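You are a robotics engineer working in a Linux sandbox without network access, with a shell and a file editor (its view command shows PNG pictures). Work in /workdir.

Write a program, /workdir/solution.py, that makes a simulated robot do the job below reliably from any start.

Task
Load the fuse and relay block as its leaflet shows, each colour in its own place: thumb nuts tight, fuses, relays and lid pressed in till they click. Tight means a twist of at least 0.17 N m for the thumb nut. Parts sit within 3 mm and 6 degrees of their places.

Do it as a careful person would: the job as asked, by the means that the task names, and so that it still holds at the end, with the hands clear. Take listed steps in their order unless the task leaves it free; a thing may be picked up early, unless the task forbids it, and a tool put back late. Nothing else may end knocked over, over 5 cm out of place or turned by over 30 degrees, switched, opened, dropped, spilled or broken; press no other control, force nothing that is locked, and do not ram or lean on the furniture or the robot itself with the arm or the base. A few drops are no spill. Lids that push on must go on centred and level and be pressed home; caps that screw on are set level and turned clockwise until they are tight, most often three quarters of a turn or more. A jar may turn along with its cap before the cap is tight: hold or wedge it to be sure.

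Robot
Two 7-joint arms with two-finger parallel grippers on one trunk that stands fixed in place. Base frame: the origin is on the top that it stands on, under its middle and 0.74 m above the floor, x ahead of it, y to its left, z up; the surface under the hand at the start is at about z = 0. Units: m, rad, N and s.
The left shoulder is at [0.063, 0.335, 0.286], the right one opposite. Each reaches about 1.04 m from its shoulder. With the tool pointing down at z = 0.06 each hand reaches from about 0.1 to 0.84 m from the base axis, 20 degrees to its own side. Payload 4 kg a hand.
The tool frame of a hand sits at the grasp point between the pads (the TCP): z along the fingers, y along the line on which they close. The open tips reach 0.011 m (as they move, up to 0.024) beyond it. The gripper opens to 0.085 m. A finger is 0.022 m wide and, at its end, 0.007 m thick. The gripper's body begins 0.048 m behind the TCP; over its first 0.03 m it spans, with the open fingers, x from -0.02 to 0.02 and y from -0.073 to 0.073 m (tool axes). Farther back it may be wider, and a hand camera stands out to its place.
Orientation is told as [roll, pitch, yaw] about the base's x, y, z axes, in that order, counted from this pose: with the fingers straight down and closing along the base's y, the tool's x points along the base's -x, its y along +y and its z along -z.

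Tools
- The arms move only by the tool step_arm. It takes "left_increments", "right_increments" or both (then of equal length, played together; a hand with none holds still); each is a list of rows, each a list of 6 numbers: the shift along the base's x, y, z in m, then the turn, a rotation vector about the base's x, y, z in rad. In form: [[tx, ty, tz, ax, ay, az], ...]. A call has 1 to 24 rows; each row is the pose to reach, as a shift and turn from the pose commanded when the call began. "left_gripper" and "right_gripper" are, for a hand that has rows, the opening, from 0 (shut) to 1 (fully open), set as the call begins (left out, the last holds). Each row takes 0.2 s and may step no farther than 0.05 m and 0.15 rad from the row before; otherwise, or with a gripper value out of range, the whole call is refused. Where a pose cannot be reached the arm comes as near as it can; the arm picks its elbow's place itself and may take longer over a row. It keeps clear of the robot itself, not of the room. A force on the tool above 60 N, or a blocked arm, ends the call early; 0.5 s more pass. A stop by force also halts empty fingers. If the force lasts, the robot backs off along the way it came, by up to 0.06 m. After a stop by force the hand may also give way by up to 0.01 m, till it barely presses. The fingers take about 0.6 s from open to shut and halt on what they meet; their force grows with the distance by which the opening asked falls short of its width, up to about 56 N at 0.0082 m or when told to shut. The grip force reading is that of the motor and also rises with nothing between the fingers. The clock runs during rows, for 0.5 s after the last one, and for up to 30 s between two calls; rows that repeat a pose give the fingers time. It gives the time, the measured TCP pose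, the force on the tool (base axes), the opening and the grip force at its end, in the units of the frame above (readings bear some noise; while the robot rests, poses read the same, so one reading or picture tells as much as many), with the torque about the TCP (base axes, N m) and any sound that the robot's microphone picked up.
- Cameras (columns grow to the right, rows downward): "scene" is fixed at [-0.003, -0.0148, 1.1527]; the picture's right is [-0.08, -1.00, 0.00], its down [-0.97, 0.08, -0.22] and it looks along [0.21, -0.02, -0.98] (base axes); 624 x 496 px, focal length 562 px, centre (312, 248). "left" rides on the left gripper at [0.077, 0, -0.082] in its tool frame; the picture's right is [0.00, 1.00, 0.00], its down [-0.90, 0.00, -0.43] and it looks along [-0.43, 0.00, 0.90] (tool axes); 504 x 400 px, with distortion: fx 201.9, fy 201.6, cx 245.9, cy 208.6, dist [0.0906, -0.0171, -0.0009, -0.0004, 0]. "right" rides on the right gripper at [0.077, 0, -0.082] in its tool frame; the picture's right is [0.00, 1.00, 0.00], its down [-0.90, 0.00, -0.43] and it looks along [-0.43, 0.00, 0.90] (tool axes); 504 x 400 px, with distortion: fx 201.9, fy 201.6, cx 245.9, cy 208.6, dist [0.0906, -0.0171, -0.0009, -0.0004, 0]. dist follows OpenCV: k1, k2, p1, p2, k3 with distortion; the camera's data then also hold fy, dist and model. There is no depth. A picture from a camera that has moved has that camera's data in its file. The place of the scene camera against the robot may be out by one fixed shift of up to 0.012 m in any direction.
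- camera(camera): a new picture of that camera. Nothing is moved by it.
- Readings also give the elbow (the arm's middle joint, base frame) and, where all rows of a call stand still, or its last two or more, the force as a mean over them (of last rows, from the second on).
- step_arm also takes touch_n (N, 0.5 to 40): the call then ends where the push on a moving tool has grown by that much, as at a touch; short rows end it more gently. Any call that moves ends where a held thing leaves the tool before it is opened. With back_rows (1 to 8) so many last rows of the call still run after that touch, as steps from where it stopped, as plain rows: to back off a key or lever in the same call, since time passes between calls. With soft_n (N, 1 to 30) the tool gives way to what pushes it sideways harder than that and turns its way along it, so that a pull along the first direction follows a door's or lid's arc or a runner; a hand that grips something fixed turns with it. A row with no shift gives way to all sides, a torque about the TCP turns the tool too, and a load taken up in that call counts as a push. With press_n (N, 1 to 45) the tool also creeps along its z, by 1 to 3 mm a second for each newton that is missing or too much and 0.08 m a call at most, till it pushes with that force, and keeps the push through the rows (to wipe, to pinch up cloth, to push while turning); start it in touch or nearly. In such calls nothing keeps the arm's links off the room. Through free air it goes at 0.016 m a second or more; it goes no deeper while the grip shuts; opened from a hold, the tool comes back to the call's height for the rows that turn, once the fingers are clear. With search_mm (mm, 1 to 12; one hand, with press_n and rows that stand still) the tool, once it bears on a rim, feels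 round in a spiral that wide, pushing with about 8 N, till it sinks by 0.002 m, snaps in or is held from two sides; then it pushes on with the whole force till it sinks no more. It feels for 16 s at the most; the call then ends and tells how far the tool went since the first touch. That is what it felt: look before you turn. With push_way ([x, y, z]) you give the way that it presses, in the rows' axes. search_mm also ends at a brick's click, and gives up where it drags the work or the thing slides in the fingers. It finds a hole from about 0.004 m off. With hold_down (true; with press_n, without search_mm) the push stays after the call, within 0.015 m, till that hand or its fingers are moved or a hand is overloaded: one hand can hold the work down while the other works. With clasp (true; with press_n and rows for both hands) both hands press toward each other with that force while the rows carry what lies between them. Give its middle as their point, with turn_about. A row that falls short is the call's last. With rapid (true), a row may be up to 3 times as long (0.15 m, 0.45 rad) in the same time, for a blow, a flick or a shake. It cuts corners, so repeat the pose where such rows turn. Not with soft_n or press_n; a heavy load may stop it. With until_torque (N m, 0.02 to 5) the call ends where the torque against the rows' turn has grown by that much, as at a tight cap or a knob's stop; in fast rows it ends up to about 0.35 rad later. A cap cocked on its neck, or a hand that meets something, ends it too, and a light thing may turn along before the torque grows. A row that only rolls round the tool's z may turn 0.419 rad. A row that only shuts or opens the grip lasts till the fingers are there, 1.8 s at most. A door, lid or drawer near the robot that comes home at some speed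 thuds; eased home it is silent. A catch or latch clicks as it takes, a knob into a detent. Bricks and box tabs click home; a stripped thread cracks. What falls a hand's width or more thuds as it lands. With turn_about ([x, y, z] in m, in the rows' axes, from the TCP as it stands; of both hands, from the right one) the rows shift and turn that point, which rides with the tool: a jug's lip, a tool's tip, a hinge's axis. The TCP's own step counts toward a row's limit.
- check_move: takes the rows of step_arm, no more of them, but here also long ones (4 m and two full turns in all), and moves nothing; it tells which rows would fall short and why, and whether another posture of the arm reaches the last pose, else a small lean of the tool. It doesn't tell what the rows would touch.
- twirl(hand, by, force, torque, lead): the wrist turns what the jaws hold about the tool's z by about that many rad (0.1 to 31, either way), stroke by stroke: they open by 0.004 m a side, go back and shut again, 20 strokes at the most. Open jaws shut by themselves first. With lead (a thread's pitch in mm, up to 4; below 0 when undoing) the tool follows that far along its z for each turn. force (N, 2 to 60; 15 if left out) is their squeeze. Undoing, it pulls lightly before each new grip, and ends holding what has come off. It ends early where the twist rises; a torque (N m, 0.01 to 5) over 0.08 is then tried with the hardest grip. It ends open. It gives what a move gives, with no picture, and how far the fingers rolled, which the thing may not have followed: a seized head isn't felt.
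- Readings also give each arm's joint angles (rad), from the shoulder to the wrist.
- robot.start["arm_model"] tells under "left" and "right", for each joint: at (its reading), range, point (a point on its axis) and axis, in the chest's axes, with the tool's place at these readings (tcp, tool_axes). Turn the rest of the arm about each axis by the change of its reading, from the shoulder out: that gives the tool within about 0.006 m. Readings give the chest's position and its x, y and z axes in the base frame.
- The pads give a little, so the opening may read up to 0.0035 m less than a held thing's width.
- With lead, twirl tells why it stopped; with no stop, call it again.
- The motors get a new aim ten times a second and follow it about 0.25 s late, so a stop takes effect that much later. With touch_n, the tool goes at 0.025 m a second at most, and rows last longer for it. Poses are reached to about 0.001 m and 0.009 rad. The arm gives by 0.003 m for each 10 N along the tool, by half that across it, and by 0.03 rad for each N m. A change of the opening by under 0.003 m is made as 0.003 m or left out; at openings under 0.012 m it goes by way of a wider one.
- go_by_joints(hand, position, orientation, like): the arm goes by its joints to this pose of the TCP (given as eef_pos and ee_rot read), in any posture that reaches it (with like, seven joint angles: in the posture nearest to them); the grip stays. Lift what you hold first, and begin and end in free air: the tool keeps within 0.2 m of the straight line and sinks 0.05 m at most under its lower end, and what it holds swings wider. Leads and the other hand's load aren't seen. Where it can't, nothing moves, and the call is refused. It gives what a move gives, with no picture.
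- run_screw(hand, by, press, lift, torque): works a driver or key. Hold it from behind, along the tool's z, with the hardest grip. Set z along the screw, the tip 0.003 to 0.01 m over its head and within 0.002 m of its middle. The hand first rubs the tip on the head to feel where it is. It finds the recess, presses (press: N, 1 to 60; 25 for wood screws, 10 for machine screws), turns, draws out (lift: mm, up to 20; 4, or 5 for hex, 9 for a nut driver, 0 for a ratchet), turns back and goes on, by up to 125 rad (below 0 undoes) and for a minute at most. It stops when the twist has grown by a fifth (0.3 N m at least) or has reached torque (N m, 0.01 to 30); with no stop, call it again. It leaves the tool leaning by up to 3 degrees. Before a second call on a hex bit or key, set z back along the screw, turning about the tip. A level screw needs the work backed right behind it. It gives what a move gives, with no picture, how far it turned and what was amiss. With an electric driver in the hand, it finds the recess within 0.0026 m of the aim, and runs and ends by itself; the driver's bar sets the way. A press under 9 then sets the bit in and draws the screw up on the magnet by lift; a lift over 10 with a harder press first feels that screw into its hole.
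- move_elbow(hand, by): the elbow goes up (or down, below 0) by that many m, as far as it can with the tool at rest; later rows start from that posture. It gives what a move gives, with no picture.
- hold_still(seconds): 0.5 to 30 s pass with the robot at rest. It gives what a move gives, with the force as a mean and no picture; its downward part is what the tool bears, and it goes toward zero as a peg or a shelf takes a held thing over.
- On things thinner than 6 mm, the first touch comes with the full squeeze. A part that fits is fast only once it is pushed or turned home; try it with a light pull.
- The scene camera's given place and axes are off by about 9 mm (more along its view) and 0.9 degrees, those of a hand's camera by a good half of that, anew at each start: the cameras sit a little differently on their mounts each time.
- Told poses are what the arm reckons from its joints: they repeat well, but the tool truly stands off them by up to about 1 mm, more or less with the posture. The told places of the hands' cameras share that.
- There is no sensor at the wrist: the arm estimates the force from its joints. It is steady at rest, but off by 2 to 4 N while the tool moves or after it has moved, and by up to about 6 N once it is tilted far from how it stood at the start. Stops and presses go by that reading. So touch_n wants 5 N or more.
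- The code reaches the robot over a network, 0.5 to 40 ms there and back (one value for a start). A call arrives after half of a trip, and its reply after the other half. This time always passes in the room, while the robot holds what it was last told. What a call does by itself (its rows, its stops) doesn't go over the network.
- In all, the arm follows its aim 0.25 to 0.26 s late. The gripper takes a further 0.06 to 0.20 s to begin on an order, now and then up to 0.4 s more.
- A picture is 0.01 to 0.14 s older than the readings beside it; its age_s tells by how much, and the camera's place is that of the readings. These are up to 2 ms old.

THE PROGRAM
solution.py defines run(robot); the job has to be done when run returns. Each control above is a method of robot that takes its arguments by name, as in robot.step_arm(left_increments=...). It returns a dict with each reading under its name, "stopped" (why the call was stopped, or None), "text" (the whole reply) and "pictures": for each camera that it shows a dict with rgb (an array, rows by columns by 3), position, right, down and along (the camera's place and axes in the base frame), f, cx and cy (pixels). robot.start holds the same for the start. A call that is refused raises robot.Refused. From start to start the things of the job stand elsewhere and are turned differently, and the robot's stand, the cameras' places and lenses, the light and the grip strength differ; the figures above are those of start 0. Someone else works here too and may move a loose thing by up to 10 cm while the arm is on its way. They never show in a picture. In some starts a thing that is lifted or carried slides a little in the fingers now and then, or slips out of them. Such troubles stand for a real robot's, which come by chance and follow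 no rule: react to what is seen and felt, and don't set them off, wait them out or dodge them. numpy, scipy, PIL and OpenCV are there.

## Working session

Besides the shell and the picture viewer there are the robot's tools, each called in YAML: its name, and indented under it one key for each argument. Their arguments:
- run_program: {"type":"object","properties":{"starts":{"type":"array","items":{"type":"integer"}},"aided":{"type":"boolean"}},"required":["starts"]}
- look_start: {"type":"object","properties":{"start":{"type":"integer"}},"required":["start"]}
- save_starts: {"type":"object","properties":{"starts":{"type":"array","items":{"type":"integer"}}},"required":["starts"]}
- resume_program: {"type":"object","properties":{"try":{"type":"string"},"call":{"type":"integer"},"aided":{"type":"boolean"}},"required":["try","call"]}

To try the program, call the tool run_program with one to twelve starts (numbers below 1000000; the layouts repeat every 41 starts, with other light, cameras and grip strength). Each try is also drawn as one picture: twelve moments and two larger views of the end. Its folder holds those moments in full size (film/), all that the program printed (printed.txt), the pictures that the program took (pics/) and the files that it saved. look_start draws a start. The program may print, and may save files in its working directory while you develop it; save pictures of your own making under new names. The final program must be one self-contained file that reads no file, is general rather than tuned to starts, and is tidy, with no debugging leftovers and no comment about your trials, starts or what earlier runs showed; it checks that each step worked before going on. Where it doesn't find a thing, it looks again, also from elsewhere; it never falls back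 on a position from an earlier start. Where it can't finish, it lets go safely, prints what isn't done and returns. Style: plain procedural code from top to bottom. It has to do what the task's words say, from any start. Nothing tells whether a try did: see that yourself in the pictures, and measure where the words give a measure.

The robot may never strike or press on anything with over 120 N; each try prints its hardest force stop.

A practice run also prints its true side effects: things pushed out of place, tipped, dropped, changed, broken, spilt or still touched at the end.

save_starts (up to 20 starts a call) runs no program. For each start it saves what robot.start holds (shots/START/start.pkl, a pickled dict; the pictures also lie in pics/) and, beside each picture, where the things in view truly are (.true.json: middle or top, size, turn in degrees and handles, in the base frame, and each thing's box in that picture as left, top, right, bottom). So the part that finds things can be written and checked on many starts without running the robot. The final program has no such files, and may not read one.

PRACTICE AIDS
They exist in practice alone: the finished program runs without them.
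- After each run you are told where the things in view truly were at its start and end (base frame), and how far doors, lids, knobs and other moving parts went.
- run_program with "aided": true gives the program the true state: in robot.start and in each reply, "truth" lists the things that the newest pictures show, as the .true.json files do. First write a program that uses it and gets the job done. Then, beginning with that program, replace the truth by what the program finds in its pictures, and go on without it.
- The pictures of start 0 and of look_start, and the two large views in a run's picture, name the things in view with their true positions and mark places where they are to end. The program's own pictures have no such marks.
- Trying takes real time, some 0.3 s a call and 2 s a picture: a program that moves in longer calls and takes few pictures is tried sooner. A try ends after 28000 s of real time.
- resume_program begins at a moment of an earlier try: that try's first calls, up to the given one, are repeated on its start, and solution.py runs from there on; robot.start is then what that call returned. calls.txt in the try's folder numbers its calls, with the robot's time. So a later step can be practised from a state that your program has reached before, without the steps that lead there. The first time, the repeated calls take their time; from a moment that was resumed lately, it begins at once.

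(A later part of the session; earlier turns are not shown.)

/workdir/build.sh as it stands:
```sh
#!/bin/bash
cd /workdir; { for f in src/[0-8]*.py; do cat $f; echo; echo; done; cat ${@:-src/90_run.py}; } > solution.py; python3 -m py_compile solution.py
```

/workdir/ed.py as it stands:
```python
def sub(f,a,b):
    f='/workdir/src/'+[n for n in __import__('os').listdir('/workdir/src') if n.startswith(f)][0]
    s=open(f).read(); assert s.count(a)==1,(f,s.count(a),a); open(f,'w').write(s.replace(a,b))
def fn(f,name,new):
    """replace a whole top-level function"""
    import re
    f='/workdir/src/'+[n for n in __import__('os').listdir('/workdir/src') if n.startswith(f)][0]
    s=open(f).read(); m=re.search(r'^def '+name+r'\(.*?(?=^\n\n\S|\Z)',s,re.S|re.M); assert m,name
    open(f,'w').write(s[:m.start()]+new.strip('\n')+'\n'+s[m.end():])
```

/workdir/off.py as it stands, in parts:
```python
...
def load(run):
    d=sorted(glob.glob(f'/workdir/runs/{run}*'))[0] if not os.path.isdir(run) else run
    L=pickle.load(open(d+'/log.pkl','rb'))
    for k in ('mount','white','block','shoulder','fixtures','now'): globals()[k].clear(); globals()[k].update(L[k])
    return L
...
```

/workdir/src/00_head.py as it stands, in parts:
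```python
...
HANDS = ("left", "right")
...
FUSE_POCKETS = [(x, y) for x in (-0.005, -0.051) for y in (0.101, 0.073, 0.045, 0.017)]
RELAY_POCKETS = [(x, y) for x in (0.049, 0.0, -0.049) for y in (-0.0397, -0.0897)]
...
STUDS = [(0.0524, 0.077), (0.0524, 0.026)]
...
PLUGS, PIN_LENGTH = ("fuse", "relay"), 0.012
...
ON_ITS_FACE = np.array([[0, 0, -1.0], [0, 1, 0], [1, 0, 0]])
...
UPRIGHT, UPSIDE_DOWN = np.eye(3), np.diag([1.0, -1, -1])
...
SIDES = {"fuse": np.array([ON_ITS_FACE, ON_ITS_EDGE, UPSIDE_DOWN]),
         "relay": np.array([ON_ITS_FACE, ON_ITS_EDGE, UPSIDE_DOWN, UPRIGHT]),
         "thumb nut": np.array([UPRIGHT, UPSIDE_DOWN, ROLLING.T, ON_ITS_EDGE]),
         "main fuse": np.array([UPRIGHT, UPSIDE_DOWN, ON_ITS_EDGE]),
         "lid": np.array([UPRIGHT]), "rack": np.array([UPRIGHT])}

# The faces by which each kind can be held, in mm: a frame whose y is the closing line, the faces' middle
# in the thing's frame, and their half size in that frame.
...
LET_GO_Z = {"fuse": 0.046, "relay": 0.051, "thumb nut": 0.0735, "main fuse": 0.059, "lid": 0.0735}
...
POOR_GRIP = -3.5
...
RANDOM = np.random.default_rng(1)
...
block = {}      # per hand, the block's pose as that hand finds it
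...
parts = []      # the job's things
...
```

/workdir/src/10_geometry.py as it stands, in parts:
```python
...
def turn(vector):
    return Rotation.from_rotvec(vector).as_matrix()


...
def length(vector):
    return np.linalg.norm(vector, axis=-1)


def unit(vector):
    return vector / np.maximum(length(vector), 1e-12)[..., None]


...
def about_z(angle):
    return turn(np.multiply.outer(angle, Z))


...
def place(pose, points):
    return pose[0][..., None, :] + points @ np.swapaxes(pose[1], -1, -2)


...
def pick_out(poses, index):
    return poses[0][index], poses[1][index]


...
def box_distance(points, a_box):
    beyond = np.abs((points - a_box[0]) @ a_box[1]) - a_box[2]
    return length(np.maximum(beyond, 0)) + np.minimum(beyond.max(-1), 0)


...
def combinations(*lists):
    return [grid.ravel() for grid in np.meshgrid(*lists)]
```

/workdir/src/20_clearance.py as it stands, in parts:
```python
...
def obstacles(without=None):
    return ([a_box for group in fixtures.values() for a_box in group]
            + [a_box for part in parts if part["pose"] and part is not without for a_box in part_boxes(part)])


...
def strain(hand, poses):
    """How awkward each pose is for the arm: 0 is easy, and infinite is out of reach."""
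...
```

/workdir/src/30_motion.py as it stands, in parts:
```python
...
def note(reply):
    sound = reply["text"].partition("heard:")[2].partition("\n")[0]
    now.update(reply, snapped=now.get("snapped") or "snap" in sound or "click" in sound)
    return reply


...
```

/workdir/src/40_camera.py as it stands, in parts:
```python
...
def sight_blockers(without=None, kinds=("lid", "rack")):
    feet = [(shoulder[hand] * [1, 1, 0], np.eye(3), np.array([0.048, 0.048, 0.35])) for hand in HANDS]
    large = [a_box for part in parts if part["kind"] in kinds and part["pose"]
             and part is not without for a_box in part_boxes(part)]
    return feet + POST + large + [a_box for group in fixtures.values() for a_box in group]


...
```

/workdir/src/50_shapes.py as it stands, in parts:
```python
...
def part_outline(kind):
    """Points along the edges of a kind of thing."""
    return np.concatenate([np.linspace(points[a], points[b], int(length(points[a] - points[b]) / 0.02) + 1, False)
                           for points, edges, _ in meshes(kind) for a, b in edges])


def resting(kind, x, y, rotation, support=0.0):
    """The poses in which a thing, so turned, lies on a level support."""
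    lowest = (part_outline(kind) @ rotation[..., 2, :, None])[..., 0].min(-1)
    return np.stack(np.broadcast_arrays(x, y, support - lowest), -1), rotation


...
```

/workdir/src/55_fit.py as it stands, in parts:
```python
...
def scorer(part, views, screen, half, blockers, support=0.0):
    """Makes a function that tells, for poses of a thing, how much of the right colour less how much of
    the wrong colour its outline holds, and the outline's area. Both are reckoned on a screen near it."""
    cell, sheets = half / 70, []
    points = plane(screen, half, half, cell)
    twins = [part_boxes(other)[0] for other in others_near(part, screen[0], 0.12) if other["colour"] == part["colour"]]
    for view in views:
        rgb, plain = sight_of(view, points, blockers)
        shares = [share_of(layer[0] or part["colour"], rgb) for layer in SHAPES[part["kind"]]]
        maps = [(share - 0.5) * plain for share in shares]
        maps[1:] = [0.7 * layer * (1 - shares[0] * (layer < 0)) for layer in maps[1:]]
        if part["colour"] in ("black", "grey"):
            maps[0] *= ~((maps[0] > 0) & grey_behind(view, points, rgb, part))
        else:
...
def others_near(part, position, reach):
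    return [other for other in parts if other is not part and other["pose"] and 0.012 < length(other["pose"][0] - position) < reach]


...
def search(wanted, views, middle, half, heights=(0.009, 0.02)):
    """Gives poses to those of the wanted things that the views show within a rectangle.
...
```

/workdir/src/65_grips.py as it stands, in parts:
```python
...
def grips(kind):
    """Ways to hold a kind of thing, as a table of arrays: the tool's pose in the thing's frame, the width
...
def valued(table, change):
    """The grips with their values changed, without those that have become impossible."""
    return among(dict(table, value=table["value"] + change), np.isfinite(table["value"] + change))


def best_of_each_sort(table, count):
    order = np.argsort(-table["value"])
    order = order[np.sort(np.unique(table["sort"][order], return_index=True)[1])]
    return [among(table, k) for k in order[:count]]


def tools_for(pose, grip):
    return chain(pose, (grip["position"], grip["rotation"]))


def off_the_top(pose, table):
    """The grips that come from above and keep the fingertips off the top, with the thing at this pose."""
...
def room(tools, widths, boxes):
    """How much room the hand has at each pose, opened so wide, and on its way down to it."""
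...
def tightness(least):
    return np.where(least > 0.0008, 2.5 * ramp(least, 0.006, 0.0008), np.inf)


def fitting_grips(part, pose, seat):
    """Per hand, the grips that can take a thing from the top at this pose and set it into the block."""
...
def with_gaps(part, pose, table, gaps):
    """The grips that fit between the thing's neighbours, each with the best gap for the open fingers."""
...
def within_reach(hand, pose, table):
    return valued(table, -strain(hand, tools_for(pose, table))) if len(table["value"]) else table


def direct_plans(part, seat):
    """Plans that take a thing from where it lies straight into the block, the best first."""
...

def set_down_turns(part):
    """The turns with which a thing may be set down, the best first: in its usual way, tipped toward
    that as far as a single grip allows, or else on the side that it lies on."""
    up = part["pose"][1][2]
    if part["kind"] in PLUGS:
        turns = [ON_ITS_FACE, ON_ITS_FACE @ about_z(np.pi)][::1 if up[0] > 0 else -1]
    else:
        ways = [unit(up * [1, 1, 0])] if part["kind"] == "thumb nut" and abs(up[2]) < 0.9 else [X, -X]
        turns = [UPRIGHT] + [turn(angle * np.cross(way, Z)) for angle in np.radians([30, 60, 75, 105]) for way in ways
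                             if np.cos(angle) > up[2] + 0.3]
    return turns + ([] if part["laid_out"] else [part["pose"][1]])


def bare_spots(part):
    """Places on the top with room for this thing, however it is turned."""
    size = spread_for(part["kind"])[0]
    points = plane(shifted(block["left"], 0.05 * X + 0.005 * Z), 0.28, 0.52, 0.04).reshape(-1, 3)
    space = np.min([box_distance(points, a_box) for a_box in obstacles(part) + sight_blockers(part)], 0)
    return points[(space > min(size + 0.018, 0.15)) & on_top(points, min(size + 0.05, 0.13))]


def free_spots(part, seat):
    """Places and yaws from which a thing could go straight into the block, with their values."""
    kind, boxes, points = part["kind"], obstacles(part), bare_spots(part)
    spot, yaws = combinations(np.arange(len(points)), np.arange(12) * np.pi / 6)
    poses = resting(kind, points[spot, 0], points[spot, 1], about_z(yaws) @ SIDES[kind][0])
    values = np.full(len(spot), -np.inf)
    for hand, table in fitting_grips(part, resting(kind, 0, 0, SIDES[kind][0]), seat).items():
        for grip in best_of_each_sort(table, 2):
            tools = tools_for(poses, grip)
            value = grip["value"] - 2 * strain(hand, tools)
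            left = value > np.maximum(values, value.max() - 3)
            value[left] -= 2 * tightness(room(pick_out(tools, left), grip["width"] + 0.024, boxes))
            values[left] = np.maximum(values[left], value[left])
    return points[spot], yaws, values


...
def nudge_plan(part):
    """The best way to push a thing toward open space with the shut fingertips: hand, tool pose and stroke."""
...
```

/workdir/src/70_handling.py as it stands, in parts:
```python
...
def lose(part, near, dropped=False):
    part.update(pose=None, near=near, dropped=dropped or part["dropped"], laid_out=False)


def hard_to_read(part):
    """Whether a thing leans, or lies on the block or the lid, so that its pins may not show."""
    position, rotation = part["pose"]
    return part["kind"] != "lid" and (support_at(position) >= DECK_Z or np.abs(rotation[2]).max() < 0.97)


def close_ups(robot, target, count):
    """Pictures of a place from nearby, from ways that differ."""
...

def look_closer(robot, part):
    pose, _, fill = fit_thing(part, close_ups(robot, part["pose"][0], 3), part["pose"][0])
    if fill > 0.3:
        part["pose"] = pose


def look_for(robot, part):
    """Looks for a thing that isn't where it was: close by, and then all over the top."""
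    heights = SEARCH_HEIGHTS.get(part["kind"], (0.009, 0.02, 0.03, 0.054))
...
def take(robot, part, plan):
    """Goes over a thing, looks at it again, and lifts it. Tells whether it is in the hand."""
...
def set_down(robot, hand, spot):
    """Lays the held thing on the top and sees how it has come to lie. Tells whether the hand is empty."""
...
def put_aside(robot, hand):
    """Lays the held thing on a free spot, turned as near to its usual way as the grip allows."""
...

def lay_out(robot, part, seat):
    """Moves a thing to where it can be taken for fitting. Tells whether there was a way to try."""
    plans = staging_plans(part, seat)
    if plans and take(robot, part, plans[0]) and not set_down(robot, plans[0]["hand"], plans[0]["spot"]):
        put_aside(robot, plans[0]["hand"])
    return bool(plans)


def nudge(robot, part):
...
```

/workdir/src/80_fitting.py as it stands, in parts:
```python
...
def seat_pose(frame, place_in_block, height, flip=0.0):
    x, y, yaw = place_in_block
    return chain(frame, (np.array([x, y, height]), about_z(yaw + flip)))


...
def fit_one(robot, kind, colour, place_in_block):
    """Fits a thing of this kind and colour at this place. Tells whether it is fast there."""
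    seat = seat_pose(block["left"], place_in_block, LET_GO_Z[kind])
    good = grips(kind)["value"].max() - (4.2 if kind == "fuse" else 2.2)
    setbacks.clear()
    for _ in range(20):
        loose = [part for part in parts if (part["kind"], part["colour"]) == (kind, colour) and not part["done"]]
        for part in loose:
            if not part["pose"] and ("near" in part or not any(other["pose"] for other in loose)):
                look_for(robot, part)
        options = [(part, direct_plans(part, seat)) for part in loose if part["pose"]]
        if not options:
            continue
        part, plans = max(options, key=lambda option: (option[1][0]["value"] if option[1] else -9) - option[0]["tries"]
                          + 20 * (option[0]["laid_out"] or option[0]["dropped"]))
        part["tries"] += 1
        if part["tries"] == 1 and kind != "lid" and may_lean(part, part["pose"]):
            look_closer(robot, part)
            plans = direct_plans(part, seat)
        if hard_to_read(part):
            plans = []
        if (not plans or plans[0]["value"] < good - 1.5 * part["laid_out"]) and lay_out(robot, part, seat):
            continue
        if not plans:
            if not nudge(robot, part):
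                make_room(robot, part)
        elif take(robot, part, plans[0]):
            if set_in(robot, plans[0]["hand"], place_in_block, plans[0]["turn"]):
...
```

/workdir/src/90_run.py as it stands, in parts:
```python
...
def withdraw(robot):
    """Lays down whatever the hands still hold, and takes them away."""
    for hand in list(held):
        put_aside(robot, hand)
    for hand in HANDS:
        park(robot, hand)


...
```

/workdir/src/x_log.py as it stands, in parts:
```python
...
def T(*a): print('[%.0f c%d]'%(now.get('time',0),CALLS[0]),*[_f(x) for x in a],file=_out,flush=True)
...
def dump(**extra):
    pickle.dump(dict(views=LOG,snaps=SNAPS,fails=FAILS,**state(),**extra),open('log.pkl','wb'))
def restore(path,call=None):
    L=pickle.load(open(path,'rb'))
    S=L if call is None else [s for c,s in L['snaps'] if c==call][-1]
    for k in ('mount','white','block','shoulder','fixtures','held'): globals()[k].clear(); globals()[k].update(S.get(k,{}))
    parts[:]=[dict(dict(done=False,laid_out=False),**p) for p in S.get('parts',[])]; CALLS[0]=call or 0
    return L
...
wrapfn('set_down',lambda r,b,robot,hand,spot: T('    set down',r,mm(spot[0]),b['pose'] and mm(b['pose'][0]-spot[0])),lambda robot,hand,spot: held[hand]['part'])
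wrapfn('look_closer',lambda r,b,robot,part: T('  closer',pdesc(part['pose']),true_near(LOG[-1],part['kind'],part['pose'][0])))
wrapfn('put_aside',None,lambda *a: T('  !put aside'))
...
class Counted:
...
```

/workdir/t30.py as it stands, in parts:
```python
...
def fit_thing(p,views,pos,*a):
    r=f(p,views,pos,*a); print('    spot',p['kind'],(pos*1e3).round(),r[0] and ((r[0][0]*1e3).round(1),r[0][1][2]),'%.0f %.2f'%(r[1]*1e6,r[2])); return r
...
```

View /workdir/v/a.png

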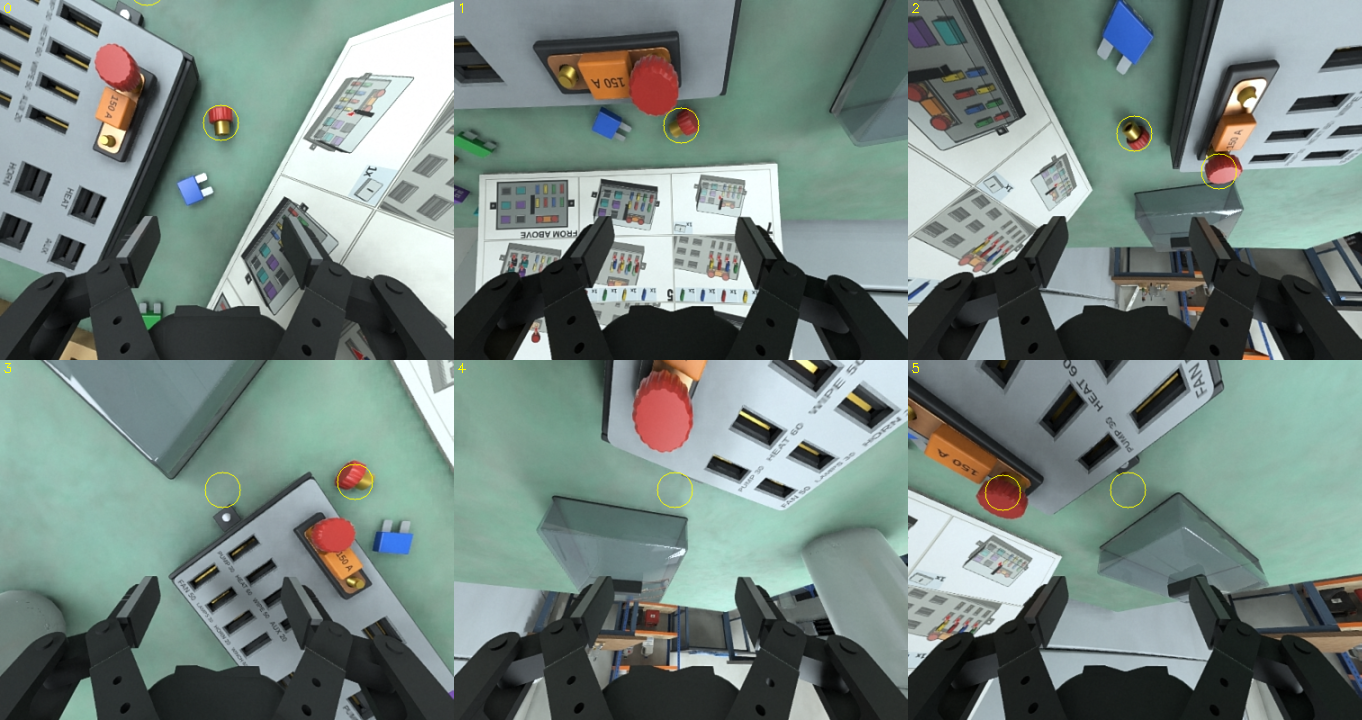

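```bash
cd /workdir && cat > /tmp/e7.py <<'E'
exec(open('/workdir/ed.py').read())
sub('55','others_near(part, screen[0], 0.12)','others_near(part, screen[0], np.inf)')
fn('70','look_closer','''
def look_closer(robot, part):
    pose, _, fill = fit_thing(part, close_ups(robot, part["pose"][0], 3), part["pose"][0])
    if fill > 0.3:
        part["pose"] = pose
    elif fill < -0.1:
        lose(part, part["pose"][0])
''')
sub('80','''            look_closer(robot, part)
            plans = direct_plans(part, seat)
''','''            look_closer(robot, part)
            continue
''')
sub('80','for _ in range(20):','for _ in range(40):')
fn('65','set_down_turns','''
def set_down_turns(part):
    """The turns with which a thing may be set down, in groups, the best first. In the first group it comes
    to lie in its usual way; each later group is a halfway stop toward the one before."""
    kind, rotation = part["kind"], part["pose"][1]
    up = rotation[2]
    if kind in PLUGS:
        return [[ON_ITS_FACE, ON_ITS_FACE @ about_z(np.pi)][::1 if up[0] > 0 else -1], [rotation]]
    axes = [np.cross(unit(up * [1, 1, 0]), Z)] if kind == "thumb nut" and abs(up[2]) < 0.9 else [Y, -Y]
    tipped = [turn(angle * axis) for angle in np.radians(RIGHTS_ITSELF.get(kind, [])) for axis in axes if np.cos(angle) > up[2]]
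    on_edge = [[turn(np.pi / 2 * axes[0])]] if kind == "thumb nut" and up[2] < -0.5 else []
    return [[UPRIGHT] + tipped] + on_edge + [[rotation]]


def turning_grips(kind, pose, side):
    """The grips that can take a thing at this pose and set it down so turned."""
    laid = resting(kind, 0, 0, side)
    table = off_the_top(pose, off_the_top(laid, grips(kind)))
    return valued(table, -0.75 * (2 + tools_for(pose, table)[1][:, 2, 2] + tools_for(laid, table)[1][:, 2, 2]))
''')
fn('65','free_spots','''
def free_spots(part, side, tables):
    """Places and yaws at which a thing lying on this side could be taken with either hand's grips, with their values."""
    boxes, points = obstacles(part), bare_spots(part)
    spot, yaws = combinations(np.arange(len(points)), np.arange(12) * np.pi / 6)
    poses = resting(part["kind"], points[spot, 0], points[spot, 1], about_z(yaws) @ side)
    values = np.full(len(spot), -np.inf)
    for hand, table in tables.items():
        for grip in best_of_each_sort(table, 2):
            tools = tools_for(poses, grip)
            value = grip["value"] - 2 * strain(hand, tools)
            left = value > np.maximum(values, value.max() - 3)
            value[left] -= 2 * tightness(room(pick_out(tools, left), grip["width"] + 0.024, boxes))
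            values[left] = np.maximum(values[left], value[left])
    return points[spot], yaws, values


def laying_plans(part, side, points, yaws, values):
    """Plans that set a thing down, so turned, at one of these places and yaws."""
    kind, pose, plans = part["kind"], part["pose"], []
    poses = resting(kind, points[:, 0], points[:, 1], about_z(yaws) @ side)
    table = with_gaps(part, pose, turning_grips(kind, pose, side), (0.008, 0.005, 0.003))
    for hand in HANDS:
        for grip in best_of_each_sort(within_reach(hand, pose, table), 4):
            tools = tools_for(poses, grip)
            total = grip["value"] + values - strain(hand, tools)
            best = np.argsort(-total)[:40]
            total = total[best] - tightness(room(pick_out(tools, best), grip["width"] + 0.012, obstacles(part)))
            if grip["value"] > POOR_GRIP and np.isfinite(total.max()):
                plans.append(dict(grip, hand=hand, value=total.max(), spot=pick_out(poses, best[total.argmax()])))
    return plans
''')
fn('65','staging_plans','''
def staging_plan(part, seat):
    """The best plan to lay a thing out on the bare top, ready to go into the block or else to be turned further."""
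    kind, onward = part["kind"], None
    for sides in set_down_turns(part):
        lying = resting(kind, 0, 0, sides[0] if onward else SIDES[kind][0])
        if onward:
            tables = dict.fromkeys(HANDS, max((turning_grips(kind, lying, side) for side in onward),
                                              key=lambda table: table["value"].max(initial=-np.inf)))
        else:
            tables = fitting_grips(part, lying, seat)
        points, yaws, values = free_spots(part, lying[1], tables)
        values = values - length(points - part["pose"][0]) - 2 * length(points - seat[0]) + RANDOM.uniform(0, 0.3, len(values))
        spots = np.argsort(-values)[:min(np.isfinite(values).sum(), 400)]
        for side in sides if len(spots) else []:
            plans = laying_plans(part, side, points[spots], yaws[spots], values[spots])
            if plans:
                return max(plans, key=lambda plan: plan["value"])
        onward = sides
    return None
''')
fn('70','lay_out','''
def lay_out(robot, part, seat):
    """Moves a thing to where it can be taken for fitting. Tells whether there was a way to try."""
    plan = staging_plan(part, seat)
    if plan and take(robot, part, plan) and not set_down(robot, plan["hand"], plan["spot"]):
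        put_aside(robot, plan["hand"])
    return bool(plan)
''')
sub('00','''# The faces by which''','''# The tilts, in degrees, from which a thing that is let go falls upright.
RIGHTS_ITSELF = {"thumb nut": [15], "main fuse": [30, 60, 75]}

# The faces by which''')
E
python3 /tmp/e7.py; cat > t33.py <<'E'
# offline: chains of staging plans for things lying on odd sides at random places
exec(open('off.py').read())
L=load('runs/023_start9'); S=[s for c,s in L['snaps']][0]; 
rng=np.random.default_rng(int(sys.argv[2]))
kind=sys.argv[1]
for trial in range(8):
    parts[:]=[dict(p) for p in S['parts']]
    part=[p for p in parts if p['kind']==kind][0]
    side=SIDES[kind][1+trial%(len(SIDES[kind])-1)]
    while True:
        xy=rng.uniform([.1,-.4],[.55,.4]); pose=resting(kind,*xy,about_z(rng.uniform(0,6.3))@side)
        if min(box_distance(place(pose,part_outline(kind)),b).min() for b in obstacles(part)+sight_blockers(part))>.002: break
    part['pose']=pose; out=[]; t=time.time()
    pl={'thumb nut':(*STUDS[0],0),'main fuse':(*np.mean(STUDS,0),np.pi/2),'fuse':(*FUSE_POCKETS[0],np.pi/2),'relay':(*RELAY_POCKETS[0],0)}[kind]
    seat=seat_pose(block['left'],pl,LET_GO_Z[kind])
    for k in range(4):
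        d=direct_plans(part,seat) if not hard_to_read(part) else []
        good = grips(kind)["value"].max() - (4.2 if kind == "fuse" else 2.2)
        if d and d[0]['value']>good-1.5*(k>0): out.append('DIRECT %.1f'%d[0]['value']); break
        p=staging_plan(part,seat)
        if not p: out.append('NONE direct=%s nudge=%s'%(bool(d),bool(nudge_plan(part)))); break
        tl=lambda pose:np.degrees(np.arccos(np.clip(-tools_for(pose,p)[1][2,2],-1,1)))
        out.append('%s w%.0f %.0f/%.0f->up%s'%(p['hand'][0],p['width']*1e3,tl(part['pose']),tl(p['spot']),p['spot'][1][2].round(2)))
        sp=p['spot']; up=sp[1][2]
        if kind not in PLUGS and up[2]>(.9 if kind=='thumb nut' else .2):
            ax=np.cross(sp[1][:,2],Z); sp=resting(kind,*sp[0][:2],turn(unit(ax)*np.arccos(min(up[2],1)))@sp[1])
        part['pose']=sp
    print((xy*1e3).round(),side[2],' | '.join(out),'%.0fs'%(time.time()-t),flush=True)
E
(python3 t33.py "thumb nut" 1 > /tmp/a1.txt 2>&1; python3 t33.py "fuse" 1 >> /tmp/a1.txt 2>&1) &  (python3 t33.py "main fuse" 2 > /tmp/a2.txt 2>&1;python3 t33.py "relay" 2 >> /tmp/a2.txt 2>&1); wait; cat /tmp/a1.txt /tmp/a2.txt
```

```text
[ 527. -151.] [ 0.  0. -1.] r w25 0/0->up[ 0.  0. -1.] | r w25 30/60->up[-1.  0.  0.] | l w25 30/45->up[-0.26  0.    0.97] | DIRECT 2.3 7s
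[112. 203.] [ 0.   -0.95 -0.31] l w25 48/60->up[0. 0. 1.] | DIRECT 2.3 1s
[ 192. -190.] [0. 1. 0.] l w25 0/0->up[0. 1. 0.] | l w25 45/45->up[0. 0. 1.] | DIRECT 2.3 3s
[ 225. -271.] [ 0.  0. -1.] l w25 0/0->up[ 0.  0. -1.] | l w25 30/60->up[-1.  0.  0.] | l w25 30/60->up[0. 0. 1.] | DIRECT 2.3 7s
[450.  90.] [ 0.   -0.95 -0.31] l w25 48/45->up[ 0.   -0.26  0.97] | DIRECT 2.3 1s
[128. 113.] [0. 1. 0.] r w25 0/0->up[0. 1. 0.] | l w25 30/60->up[0. 0. 1.] | DIRECT 2.3 4s
[ 367. -192.] [ 0.  0. -1.] l w25 0/0->up[ 0.  0. -1.] | l w25 30/60->up[-1.  0.  0.] | l w25 30/60->up[0. 0. 1.] | DIRECT 2.3 6s
[167. 256.] [ 0.   -0.95 -0.31] l w25 48/45->up[ 0.   -0.26  0.97] | DIRECT 2.3 1s
[ 527. -151.] [0. 1. 0.] r w9 15/15->up[0. 1. 0.] | l w34 30/60->up[-1. -0.  0.] | DIRECT 0.2 4s
[112. 203.] [ 0.  0. -1.] r w29 30/60->up[-1. -0.  0.] | DIRECT 0.1 1s
[ 192. -190.] [0. 1. 0.] r w34 30/60->up[-1. -0.  0.] | DIRECT 0.2 1s
[ 225. -271.] [ 0.  0. -1.] l w9 15/15->up[ 0.  0. -1.] | r w29 30/60->up[-1. -0.  0.] | DIRECT 0.1 5s
[450.  90.] [0. 1. 0.] l w9 0/0->up[0. 1. 0.] | l w34 30/60->up[-1. -0.  0.] | DIRECT 0.2 4s
[118.  23.] [ 0.  0. -1.] l w29 60/30->up[-1. -0.  0.] | DIRECT 0.1 1s
[128. 113.] [0. 1. 0.] l w34 30/60->up[1. 0. 0.] | DIRECT 0.2 1s
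[ 367. -192.] [ 0.  0. -1.] l w9 15/15->up[ 0.  0. -1.] | l w29 45/45->up[-1. -0.  0.] | DIRECT 0.2 4s
[ 185. -356.] [ 0.  0. -1.] r w19 45/75->up[-0.87  0.    0.5 ] | DIRECT 2.6 1s
[243. 339.] [0. 1. 0.] l w14 30/64->up[-0.87  0.    0.5 ] | DIRECT 2.6 1s
[ 412. -314.] [ 0.  0. -1.] r w19 45/75->up[0.87 0.   0.5 ] | DIRECT 2.6 0s
[482. 116.] [0. 1. 0.] l w14 30/64->up[0.87 0.   0.5 ] | DIRECT 2.6 1s
[297. 314.] [ 0.  0. -1.] r w19 0/0->up[ 0.  0. -1.] | l w19 45/75->up[-0.87  0.    0.5 ] | DIRECT 2.6 2s
[ 145. -369.] [0. 1. 0.] r w14 45/52->up[0.87 0.   0.5 ] | DIRECT 2.6 1s
[305. 318.] [ 0.  0. -1.] r w19 0/0->up[ 0.  0. -1.] | l w19 45/75->up[-0.87  0.    0.5 ] | DIRECT 2.6 2s
[ 177. -255.] [0. 1. 0.] l w14 15/77->up[-0.87  0.    0.5 ] | DIRECT 2.6 1s
[ 185. -356.] [0. 1. 0.] DIRECT 2.5 0s
[243. 339.] [ 0.  0. -1.] l w28 30/60->up[-1. -0.  0.] | DIRECT 3.0 1s
[ 412. -314.] [0. 0. 1.] DIRECT 3.0 1s
[191. 308.] [0. 1. 0.] l w38 45/45->up[-1. -0.  0.] | DIRECT 3.0 1s
[482. 116.] [ 0.  0. -1.] r w28 30/60->up[1. 0. 0.] | DIRECT 3.0 1s
[297. 314.] [0. 0. 1.] DIRECT 2.8 2s
[253.  18.] [0. 1. 0.] l w38 30/60->up[-1. -0.  0.] | DIRECT 3.0 2s
[ 145. -369.] [ 0.  0. -1.] r w28 60/30->up[1. 0. 0.] | DIRECT 3.0 1s
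```

```bash
cd /workdir && grep -m3 "==" runs/023_start12/trace.txt; cat > src/x_e12.py <<'E'
def upset(robot,part,side):
    pts=bare_spots(part); spot,yaws=combinations(np.arange(len(pts)),np.arange(12)*np.pi/6); pts=pts[spot]
    plans=laying_plans(part,side,pts,yaws,-3*length(pts-part['pose'][0]))
    T('UPSET',len(plans))
    if not plans: return
    plan=max(plans,key=lambda p:p['value'])
    if take(robot,part,plan): set_down(robot,plan['hand'],plan['spot'])
def run(robot):
    t=time.process_time(); L=restore('/workdir/runs/023_start12/log.pkl',CALL); note(robot.start); robot=Counted(robot)
    try:
        mf=[p for p in parts if p['kind']=='main fuse'][0]; seat=seat_pose(block['left'],(*np.mean(STUDS,0),np.pi/2),.059)
        lay_out(robot,mf,seat)
        upset(robot,mf,turn(np.radians(120)*Y))
        fit_one(robot,'main fuse','orange',(*np.mean(STUDS,0),np.pi/2))
        nut=[p for p in parts if p['kind']=='thumb nut'][0]
        lay_out(robot,nut,seat); upset(robot,nut,turn(np.radians(90)*Y)); look_for(robot,nut)
        up=nut['pose'][1][2]
        upset(robot,nut,turn(np.radians(180)*np.cross(unit(up*[1,1,0]),Z)))
        if nut['pose']: lose(nut,nut['pose'][0],True)
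        fit_one(robot,'thumb nut','red',(*STUDS[0],0))
        withdraw(robot)
    except Exception: T(traceback.format_exc()); print('CRASH')
    T('cpu',time.process_time()-t); dump()
E
c=$(grep -m1 "==" runs/023_start12/trace.txt | sed 's/.* c\([0-9]*\)\].*/\1/'); echo $c; sed -i "s/CALL)/$c)/" src/x_e12.py; ./build.sh src/90_run.py src/x_log.py src/x_e12.py
```

```text
[188 c125] == orange main fuse [52.4, 51.5]
[208 c138] == red thumb nut [52.4, 77.0]
[431 c165] == red thumb nut [52.4, 26.0]
125
```

resume_program:
  try: "023_start12"
  call: 125
  aided: true

```text
start 12: the program ran to its end; ended at 696 s after 197 calls; force stops 0; side effects: none; picture: runs/026_start12/film.png
truly, at the start (base frame, m): main fuse middle [0.317, 0.362, 0.007], turned -128.0 degrees; maxi fuse middle [0.198, 0.047, 0.005], turned 36.0 degrees; maxi fuse middle [0.469, 0.085, 0.005], turned -176.0 degrees; maxi fuse middle [0.162, 0.156, 0.005], turned -127.0 degrees; maxi fuse middle [0.636, -0.106, 0.005], turned -32.0 degrees; maxi fuse middle [0.223, -0.062, 0.005], turned -126.0 degrees; maxi fuse middle [0.361, -0.305, 0.005], turned 2.0 degrees; maxi fuse middle [0.17, -0.032, 0.005], turned 29.0 degrees; maxi fuse middle [0.57, -0.132, 0.005], turned 10.0 degrees; plug-in relay middle [0.477, 0.174, 0.011], turned 38.0 degrees; plug-in relay middle [0.3, -0.309, 0.011], turned -59.0 degrees; plug-in relay middle [0.156, -0.316, 0.011], turned -170.0 degrees; plug-in relay middle [0.094, -0.179, 0.011], turned 121.0 degrees; plug-in relay middle [0.621, -0.182, 0.011], turned 98.0 degrees; plug-in relay middle [0.479, -0.308, 0.011], turned -54.0 degrees; thumb nut middle [0.141, 0.278, 0.013], turned -34.0 degrees
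truly, at the end (base frame, m): main fuse middle [0.377, 0.211, 0.059], turned -91.0 degrees; maxi fuse middle [0.198, 0.047, 0.005], turned 36.0 degrees; maxi fuse middle [0.469, 0.085, 0.005], turned -176.0 degrees; maxi fuse middle [0.162, 0.156, 0.005], turned -127.0 degrees; maxi fuse middle [0.636, -0.106, 0.005], turned -32.0 degrees; maxi fuse middle [0.223, -0.062, 0.005], turned -126.0 degrees; maxi fuse middle [0.361, -0.305, 0.005], turned 2.0 degrees; maxi fuse middle [0.17, -0.032, 0.005], turned 29.0 degrees; maxi fuse middle [0.57, -0.132, 0.005], turned 10.0 degrees; plug-in relay middle [0.477, 0.174, 0.011], turned 38.0 degrees; plug-in relay middle [0.3, -0.309, 0.011], turned -59.0 degrees; plug-in relay middle [0.156, -0.316, 0.011], turned -170.0 degrees; plug-in relay middle [0.094, -0.179, 0.011], turned 121.0 degrees; plug-in relay middle [0.621, -0.182, 0.011], turned 98.0 degrees; plug-in relay middle [0.479, -0.308, 0.011], turned -54.0 degrees; thumb nut middle [0.377, 0.237, 0.067], turned 47.0 degrees
```

```bash
cd /workdir && cat runs/026_start12/trace.txt | cut -c1-210
```

```text
[188 c125]   take left stage [315.8, 362.8, 7.0] up[0.0, 0.0, 1.0] v5.4 w19 gap8 tilt15
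[198 c129]     refit [1.4, 1.2, 0.0] 0.2deg fill 0.83 true-bel [-0.3, -1.9, 0.0] tilt 0 yaw -128.0
[215 c140]     refit [-0.1, -0.2, 0.0] 0.6deg fill 0.83 true-bel [-0.0, -0.3, 0.0] tilt 0 yaw -60.0
[215 c140]     set down True [416.1, 359.5, 7.0] [-0.1, -0.2, 0.0]
[215 c140] UPSET 0
[215 c140] == orange main fuse [52.4, 51.5]
[215 c140]   take left direct [416.0, 359.3, 7.0] up[0.0, 0.0, 1.0] v2.6 w19 gap8 tilt0
[221 c144]     refit [0.6, -0.9, 0.0] 0.3deg fill 0.77 true-bel [-0.6, 0.6, 0.0] tilt 0 yaw -60.0
[230 c151]     held: seen [0, 0, 0] 0mrad true-bel [-0.4, -0.1, -0.2] tilt 0 yaw -90.0
[235 c153]     in [-0.0, -0.3, 0.1]
[237 c155]   take right stage [140.1, 279.1, 12.5] up[0.0, 0.0, 1.0] v4.2 w25 gap8 tilt30
[254 c161]     refit [0.1, 0.6, 0.0] 0.0deg fill 0.75 true-bel [0.8, -1.7, 0.5] tilt 0 yaw -34.0
[278 c174]     refit [-3.9, -0.1, 0.0] 0.0deg fill 0.71 true-bel [2.9, -0.0, 0.5] tilt 0 yaw -170.0
[278 c174]     set down True [455.1, 239.2, 12.5] [-3.9, -0.1, 0.0]
[278 c174] UPSET 1
[278 c174]   take left stage [451.1, 239.0, 12.5] up[0.0, 0.0, 1.0] v-1.6 w25 gap8 tilt30
[292 c180]     refit [3.0, -0.0, 0.0] 0.0deg fill 0.75 true-bel [-0.2, -0.0, 0.5] tilt 0 yaw -170.0
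[311 c191]   !lost red thumb nut [455.4, 279.2, 12.2] False
[311 c191]     set down True [455.4, 279.2, 12.2] None
[339 c211]   closer [456.5, 279.6, 12.2] up[0.0, 1.0, 0.0] true-bel [-0.5, 0.4, -0.2] tilt 90 yaw 29.0
[339 c211]   looked for red thumb nut [456.5, 279.6, 12.2] up[0.0, 1.0, 0.0] None true-bel [-0.5, 0.4, -0.2] tilt 90 yaw 29.0
[339 c211] UPSET 4
[339 c211]   take left stage [456.5, 279.6, 12.2] up[0.0, 1.0, 0.0] v0.4 w25 gap8 tilt45
[346 c215]     refit [0.1, -0.3, 0.0] 1.3deg fill 0.91 true-bel [-0.6, 0.7, -0.2] tilt 90 yaw 29.0
[363 c226]     refit [-2.4, -2.9, 0.0] 0.0deg fill 0.81 true-bel [2.0, 2.8, 0.5] tilt 180 yaw -19.0
[363 c226]     set down True [455.4, 279.2, 12.5] [-2.4, -2.9, 0.0]
[363 c226]   !lost red thumb nut [453.0, 276.2, 12.5] True
[363 c226] == red thumb nut [52.4, 77.0]
[392 c246]   closer [455.1, 279.3, 12.5] up[0.0, 0.0, -1.0] true-bel [-0.1, -0.3, 0.5] tilt 180 yaw -19.0
[392 c246]   looked for red thumb nut [455.1, 279.3, 12.5] up[0.0, 0.0, -1.0] None true-bel [-0.1, -0.3, 0.5] tilt 180 yaw -19.0
[392 c246]   take left stage [455.1, 279.3, 12.5] up[0.0, 0.0, -1.0] v0.3 w25 gap8 tilt30
[396 c249]     refit [-0.9, 1.1, 0.0] 0.0deg fill 0.63 true-bel [0.8, -1.5, 0.5] tilt 180 yaw -19.0
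[413 c259]   !lost red thumb nut [455.8, 319.2, 12.2] False
[413 c259]     set down True [455.8, 319.2, 12.2] None
[446 c279]   closer [451.6, 324.5, 12.2] up[0.0, 1.0, 0.0] true-bel [0.4, -1.5, -1.2] tilt 71 yaw 55.0
[446 c279]   looked for red thumb nut [451.6, 324.5, 12.2] up[0.0, 1.0, 0.0] None true-bel [0.4, -1.5, -1.2] tilt 71 yaw 55.0
[446 c279]   take left stage [451.6, 324.5, 12.2] up[0.0, 1.0, 0.0] v4.0 w25 gap8 tilt30
[455 c283]     refit [-0.2, 0.8, 0.0] 1.5deg fill 0.61 true-bel [0.6, -2.3, -1.2] tilt 71 yaw 55.0
[472 c294]     refit [1.0, -2.8, 0.0] 0.0deg fill 0.71 true-bel [0.2, -1.3, 0.5] tilt 0 yaw 85.0
[472 c294]     set down True [455.8, 319.2, 12.5] [1.0, -2.8, 0.0]
[472 c294]   take left direct [456.8, 316.3, 12.5] up[0.0, 0.0, 1.0] v2.3 w25 gap8 tilt0
[476 c297]     refit [-0.5, -0.9, 0.0] 0.0deg fill 0.69 true-bel [0.7, -0.5, 0.5] tilt 0 yaw 85.0
[485 c304]     held: seen [0, 0, 0] 0mrad true-bel [0.5, 0.1, -0.4] tilt 0 yaw 55.0
[492 c307]     in [-1.1, 0.1, 0.9]
[492 c309]       twirl 12.008 [377.5, 236.5, 95.3] None [-0.02, -0.02, 0.01]
[540 c311]       twirl 12.008 [377.5, 235.9, 94.7] None [-0.05, 0.03, 0.07]
[600 c313]       twirl 12.008 [377.8, 236.1, 95.1] None [-0.14, -0.08, 0.11]
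[660 c315]       twirl 1.257 [377.8, 235.9, 95.7] the twist at the wrist rose to the torque asked for [0.05, 0.01, 0.07]
[675 c317]       twirl 0.017 [376.8, 236.4, 96.9] the twist at the wrist rose to the torque asked for [-0.01, 0.08, 0.03]
[686 c317]     tight True p [376.8, 236.4, 96.9] F [0.3, 0.0, 0.0] w 35.6 | fingers rolled: 0.017 strokes: 2 stopped: the twist at the wrist rose to the torque asked for
[696 c322] cpu 15.8584
```

```bash
cd /workdir; python3 - <<'E'
s=open('/workdir/src/x_e12.py').read()
a=s.index("        lay_out(robot,mf,seat)"); b=s.index("        withdraw(robot)")
s=s[:a]+'''        for ang in (105,-105,120):
            if mf['pose'] and mf['pose'][1][2,2]>.9: upset(robot,mf,turn(np.radians(ang)*Y))
        fit_one(robot,'main fuse','orange',(*np.mean(STUDS,0),np.pi/2))
'''+s[b:]
open('/workdir/src/x_e12.py','w').write(s)
E
./build.sh src/90_run.py src/x_log.py src/x_e12.py
```

```text
(no output)
```

resume_program:
  try: "023_start12"
  call: 125
  aided: true

```text
start 12: the program ran to its end; ended at 329 s after 90 calls; force stops 0; side effects: none; picture: runs/027_start12/film.png
truly, at the start (base frame, m): main fuse middle [0.317, 0.362, 0.007], turned -128.0 degrees; maxi fuse middle [0.198, 0.047, 0.005], turned 36.0 degrees; maxi fuse middle [0.469, 0.085, 0.005], turned -176.0 degrees; maxi fuse middle [0.162, 0.156, 0.005], turned -127.0 degrees; maxi fuse middle [0.636, -0.106, 0.005], turned -32.0 degrees; maxi fuse middle [0.223, -0.062, 0.005], turned -126.0 degrees; maxi fuse middle [0.361, -0.305, 0.005], turned 2.0 degrees; maxi fuse middle [0.17, -0.032, 0.005], turned 29.0 degrees; maxi fuse middle [0.57, -0.132, 0.005], turned 10.0 degrees; plug-in relay middle [0.477, 0.174, 0.011], turned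 38.0 degrees; plug-in relay middle [0.3, -0.309, 0.011], turned -59.0 degrees; plug-in relay middle [0.156, -0.316, 0.011], turned -170.0 degrees; plug-in relay middle [0.094, -0.179, 0.011], turned 121.0 degrees; plug-in relay middle [0.621, -0.182, 0.011], turned 98.0 degrees; plug-in relay middle [0.479, -0.308, 0.011], turned -54.0 degrees; thumb nut middle [0.141, 0.278, 0.013], turned -34.0 degrees
truly, at the end (base frame, m): main fuse middle [0.377, 0.212, 0.059], turned -90.0 degrees; maxi fuse middle [0.198, 0.047, 0.005], turned 36.0 degrees; maxi fuse middle [0.469, 0.085, 0.005], turned -176.0 degrees; maxi fuse middle [0.162, 0.156, 0.005], turned -127.0 degrees; maxi fuse middle [0.636, -0.106, 0.005], turned -32.0 degrees; maxi fuse middle [0.223, -0.062, 0.005], turned -126.0 degrees; maxi fuse middle [0.361, -0.305, 0.005], turned 2.0 degrees; maxi fuse middle [0.17, -0.032, 0.005], turned 29.0 degrees; maxi fuse middle [0.57, -0.132, 0.005], turned 10.0 degrees; plug-in relay middle [0.477, 0.174, 0.011], turned 38.0 degrees; plug-in relay middle [0.3, -0.309, 0.011], turned -59.0 degrees; plug-in relay middle [0.156, -0.316, 0.011], turned -170.0 degrees; plug-in relay middle [0.094, -0.179, 0.011], turned 121.0 degrees; plug-in relay middle [0.621, -0.182, 0.011], turned 98.0 degrees; plug-in relay middle [0.479, -0.308, 0.011], turned -54.0 degrees; thumb nut middle [0.141, 0.278, 0.013], turned -34.0 degrees
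```

```bash
cd /workdir && cat runs/027_start12/trace.txt | cut -c1-210
```

```text
[188 c125] UPSET 0
[188 c125] UPSET 3
[188 c125]   take left stage [315.8, 362.8, 7.0] up[0.0, 0.0, 1.0] v-0.0 w19 gap8 tilt45
[192 c128]     refit [1.9, 0.9, 0.0] 0.8deg fill 0.78 true-bel [-0.7, -1.7, 0.0] tilt 0 yaw -128.0
[213 c139]   !lost orange main fuse [296.1, 360.5, 31.5] False
[213 c139]     set down True [296.1, 360.5, 31.5] None
[213 c139] == orange main fuse [52.4, 51.5]
[232 c157]   closer [283.5, 382.0, 7.0] up[0.0, 0.0, -1.0] 
[232 c157]   looked for orange main fuse [283.5, 382.0, 7.0] up[0.0, 0.0, -1.0] None 
[232 c157]   take left stage [283.5, 382.0, 7.0] up[0.0, 0.0, -1.0] v2.6 w19 gap8 tilt45
[238 c160]     refit [1.0, -0.9, 0.0] 0.1deg fill 0.58 
[259 c171]   !lost orange main fuse [456.5, 399.1, 32.9] False
[259 c171]     set down True [456.5, 399.1, 32.9] None
[295 c194]   closer [455.3, 391.9, 7.0] up[0.0, 0.0, 1.0] true-bel [-0.3, 0.1, 0.0] tilt 0 yaw 95.0
[295 c194]   looked for orange main fuse [455.3, 391.9, 7.0] up[0.0, 0.0, 1.0] None true-bel [-0.3, 0.1, 0.0] tilt 0 yaw 95.0
[295 c194]   take left direct [455.3, 391.9, 7.0] up[0.0, 0.0, 1.0] v2.6 w19 gap8 tilt0
[298 c197]     refit [-0.0, 0.9, 0.0] 0.7deg fill 0.84 true-bel [-0.3, -0.8, 0.0] tilt 0 yaw 95.0
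[311 c205]     held: seen [0, 0, 0] 0mrad true-bel [0.1, 0.7, -0.4] tilt 0 yaw -91.0
[316 c207]     in [-0.2, 0.4, -0.1]
[328 c213]     unwind left [-1.6, 0.52, -1.3, 1.48, 0.5, 1.52, -0.49] [-0.83, 0.24, -0.04, 1.44, 0.01, 1.46, -0.0]
[329 c215] cpu 3.3189
```

```bash
cd /workdir && cat > moved.py <<'E'
import sys,re,numpy as np
for d in sys.argv[1:]:
    lost=None; out=[]
    for l in open(d+'/trace.txt'):
        m=re.search(r'\[(\d+) c\d+\]   !lost (.*) (\[.*\]) (\w+)',l)
        if m: lost=m
        m=re.search(r'looked for (.*?) (\[.*?\]|None)',l)
        if m and lost and lost.group(4)=='False':
            p=eval(m.group(2)); out.append('t%s %s moved %s'%(lost.group(1),m.group(1),p and np.round(np.subtract(p,eval(lost.group(3))))[:2].tolist())); lost=None
    print(d[5:],'; '.join(out[:6]))
E
python3 moved.py runs/019_* runs/021_* runs/023_*; grep twirl runs/023_start15/trace.txt | head -5; grep -i -l "moved\|someone" runs/02[13]*/*.txt | head
```

```text
019_start0 
019_start1 
019_start17 
019_start2 t1248 blue fuse moved [-2.0, -2.0]; t2105 blue fuse moved None
019_start3 t1003 green fuse moved [2.0, 1.0]
019_start7 
021_start19 
021_start2 
021_start28 
021_start4 t619 red thumb nut moved [-2.0, 0.0]; t683 red thumb nut moved [-0.0, -2.0]
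021_start5 
021_start7 
023_start10 
023_start11 t1023 green fuse moved [1.0, -0.0]
023_start12 
023_start13 t243 red thumb nut moved [-1.0, 0.0]
023_start14 
023_start15 t391 red thumb nut moved [15.0, 58.0]
023_start16 t1376 black relay moved [-1.0, 0.0]; t1718 black relay moved [-0.0, 1.0]
023_start18 t717 green fuse moved [1.0, 0.0]; t732 green fuse moved [0.0, -0.0]; t747 green fuse moved [-0.0, -0.0]; t758 green fuse moved [0.0, 0.0]; t773 green fuse moved [0.0, 0.0]; t784 green fuse moved [-0.0, -0.0]
023_start20 t1188 red fuse moved [-153.0, 74.0]; t1319 red fuse moved [0.0, 1.0]; t1346 red fuse moved [0.0, 0.0]; t1372 red fuse moved [169.0, 28.0]; t1403 red fuse moved [-169.0, -29.0]; t1436 red fuse moved [-0.0, 1.0]
023_start6 
023_start8 
023_start9 
[278 c177]       twirl 4.363 [376.6, 238.1, 107.9] the grip shut on nothing [0.09, 0.18, 0.01]
```

```bash
cd /workdir && sed -n 21,62p runs/023_start15/trace.txt | cut -c1-200
```

```text
[195 c129]    black relay [251.9, -325.1, 11.0] up[1.0, 0.0, 0.0] None
[195 c129]    purple relay [418.6, -285.9, 11.0] up[1.0, 0.0, 0.0] None
[195 c129]    teal relay [473.1, -307.3, 11.0] up[1.0, 0.0, 0.0] None
[195 c129] == orange main fuse [52.4, 51.5]
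[195 c129]   take right stage [159.7, 395.6, 7.0] up[0.0, 0.0, 1.0] v4.3 w19 gap8 tilt15
[212 c136]     refit [2.4, -1.4, 0.0] 1.1deg fill 0.70 true-bel [-2.1, 1.8, 0.0] tilt 0 yaw -27.0
[228 c146]     refit [-0.3, 0.7, 0.0] 0.2deg fill 0.79 true-bel [-1.8, 1.6, 0.0] tilt 0 yaw -60.0
[228 c146]     set down True [175.0, 121.6, 7.0] [-0.3, 0.7, 0.0]
[228 c146]   take right direct [174.8, 122.4, 7.0] up[0.0, 0.0, 1.0] v2.6 w19 gap8 tilt0
[234 c150]     refit [-1.1, 1.3, 0.0] 0.1deg fill 0.83 true-bel [-0.7, 0.4, 0.0] tilt 0 yaw -60.0
[242 c156]     held: seen [0, 0, 0] 0mrad true-bel [0.3, 1.0, -0.3] tilt 0 yaw -91.0
[247 c158]     in [-0.3, 0.2, 0.3]
[250 c160] == red thumb nut [52.4, 77.0]
[250 c160]   take left direct [455.2, 255.5, 12.5] up[0.0, 0.0, 1.0] v2.1 w25 gap8 tilt0
[261 c166]     refit [-0.6, 1.1, 0.0] 0.0deg fill 0.65 true-bel [0.4, -0.7, 0.5] tilt 0 yaw -27.0
[271 c172]     held: seen [0, 0, 0] 0mrad true-bel [-0.2, -1.3, -0.3] tilt 0 yaw -116.0
[277 c175]     in [-0.4, 0.5, 0.8]
[278 c177]       twirl 4.363 [376.6, 238.1, 107.9] the grip shut on nothing [0.09, 0.18, 0.01]
[301 c177]   !not tight p [376.6, 238.1, 107.9] F [1.2, -0.2, 1.2] w 0.0 | fingers rolled: 4.363 strokes: 2 stopped: the grip shut on nothing
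[303 c179]   !lost red thumb nut [378.2, 236.9, 66.5] True
[330 c199]   closer [377.2, 238.2, 64.5] up[0.0, 0.0, 1.0] true-bel [-0.2, -2.2, 6.5] tilt 0 yaw -1.0
[330 c199]   looked for red thumb nut [377.2, 238.2, 64.5] up[0.0, 0.0, 1.0] None true-bel [-0.2, -2.2, 6.5] tilt 0 yaw -1.0
[330 c199]   take left stage [377.2, 238.2, 64.5] up[0.0, 0.0, 1.0] v4.4 w25 gap8 tilt0
[337 c202]     refit [-0.2, -4.4, 0.0] 0.0deg fill 0.55 true-bel [0.0, 2.2, 6.5] tilt 0 yaw -1.0
[344 c206]       step p [377.2, 234.7, 93.4] F [1.7, -0.9, 2.4] w 24.0 | stopped in row 3 (left hand): the force on the tool passed its limit at 60 N (the readings are from after the stop)
[347 c208]       step p [375.3, 238.1, 92.6] F [2.8, -3.6, 2.4] w 24.3 | stopped in row 17 (left hand): the force on the tool passed its limit at 63 N (the readings are from after the stop)
[347 c208]    !travel failed left [0.376, 0.32, 0.071] stopped in row 17 (left hand): the force on the tool passed its limit at 63 N (the readings are from after the stop); the commanded pose is now t
[347 c208]     set down False [376.4, 320.3, 12.5] None
[347 c208]   !put aside
[349 c210]       step p [374.8, 238.0, 99.3] F [0.2, -2.7, 5.9] w 24.3 | stopped in row 2 (left hand): the force on the tool passed its limit at 72 N (the readings are from after the stop)
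[349 c210]    !travel failed left [0.456, 0.24, 0.071] stopped in row 2 (left hand): the force on the tool passed its limit at 72 N (the readings are from after the stop); the commanded pose is now th
[349 c210]     set down False [455.8, 239.7, 12.5] None
[350 c212]       step p [383.4, 237.4, 94.5] F [8.9, -0.2, -2.9] w 24.0 | stopped in row 3 (left hand): the arm was blocked
[350 c212]    !travel failed left [0.456, 0.24, 0.071] stopped in row 3 (left hand): the arm was blocked; the commanded pose is now the measured one [-0.11, 0.59, -0.47, 1.95, 0.22, 0.88, -0.52]
[350 c212]     set down False [455.8, 239.7, 12.5] None
[353 c214]       step p [381.8, 235.4, 93.3] F [0.5, -0.7, 1.2] w 25.5 | stopped in row 12 (left hand): the arm was blocked
[353 c214]    !travel failed left [0.456, 0.279, 0.071] stopped in row 12 (left hand): the arm was blocked; the commanded pose is now the measured one [-0.3, 0.62, -0.71, 2.01, 0.38, 0.82, 0.34]
[353 c214]     set down False [456.1, 279.7, 12.5] None
[355 c216]       step p [382.6, 236.1, 92.7] F [0.8, -2.7, 0.8] w 26.1 | stopped in row 3 (left hand): the arm was blocked
[355 c216]    !travel failed left [0.456, 0.28, 0.071] stopped in row 3 (left hand): the arm was blocked; the commanded pose is now the measured one [-0.29, 0.62, -0.65, 1.99, 0.29, 0.83, 0.38]
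[355 c216]     set down False [456.1, 279.7, 12.5] None
[358 c218]       step p [407.3, 290.9, 89.0] F [1.4, -2.0, 2.5] w 0.0 | stopped in row 16 (left hand): the held thing left the tool
```

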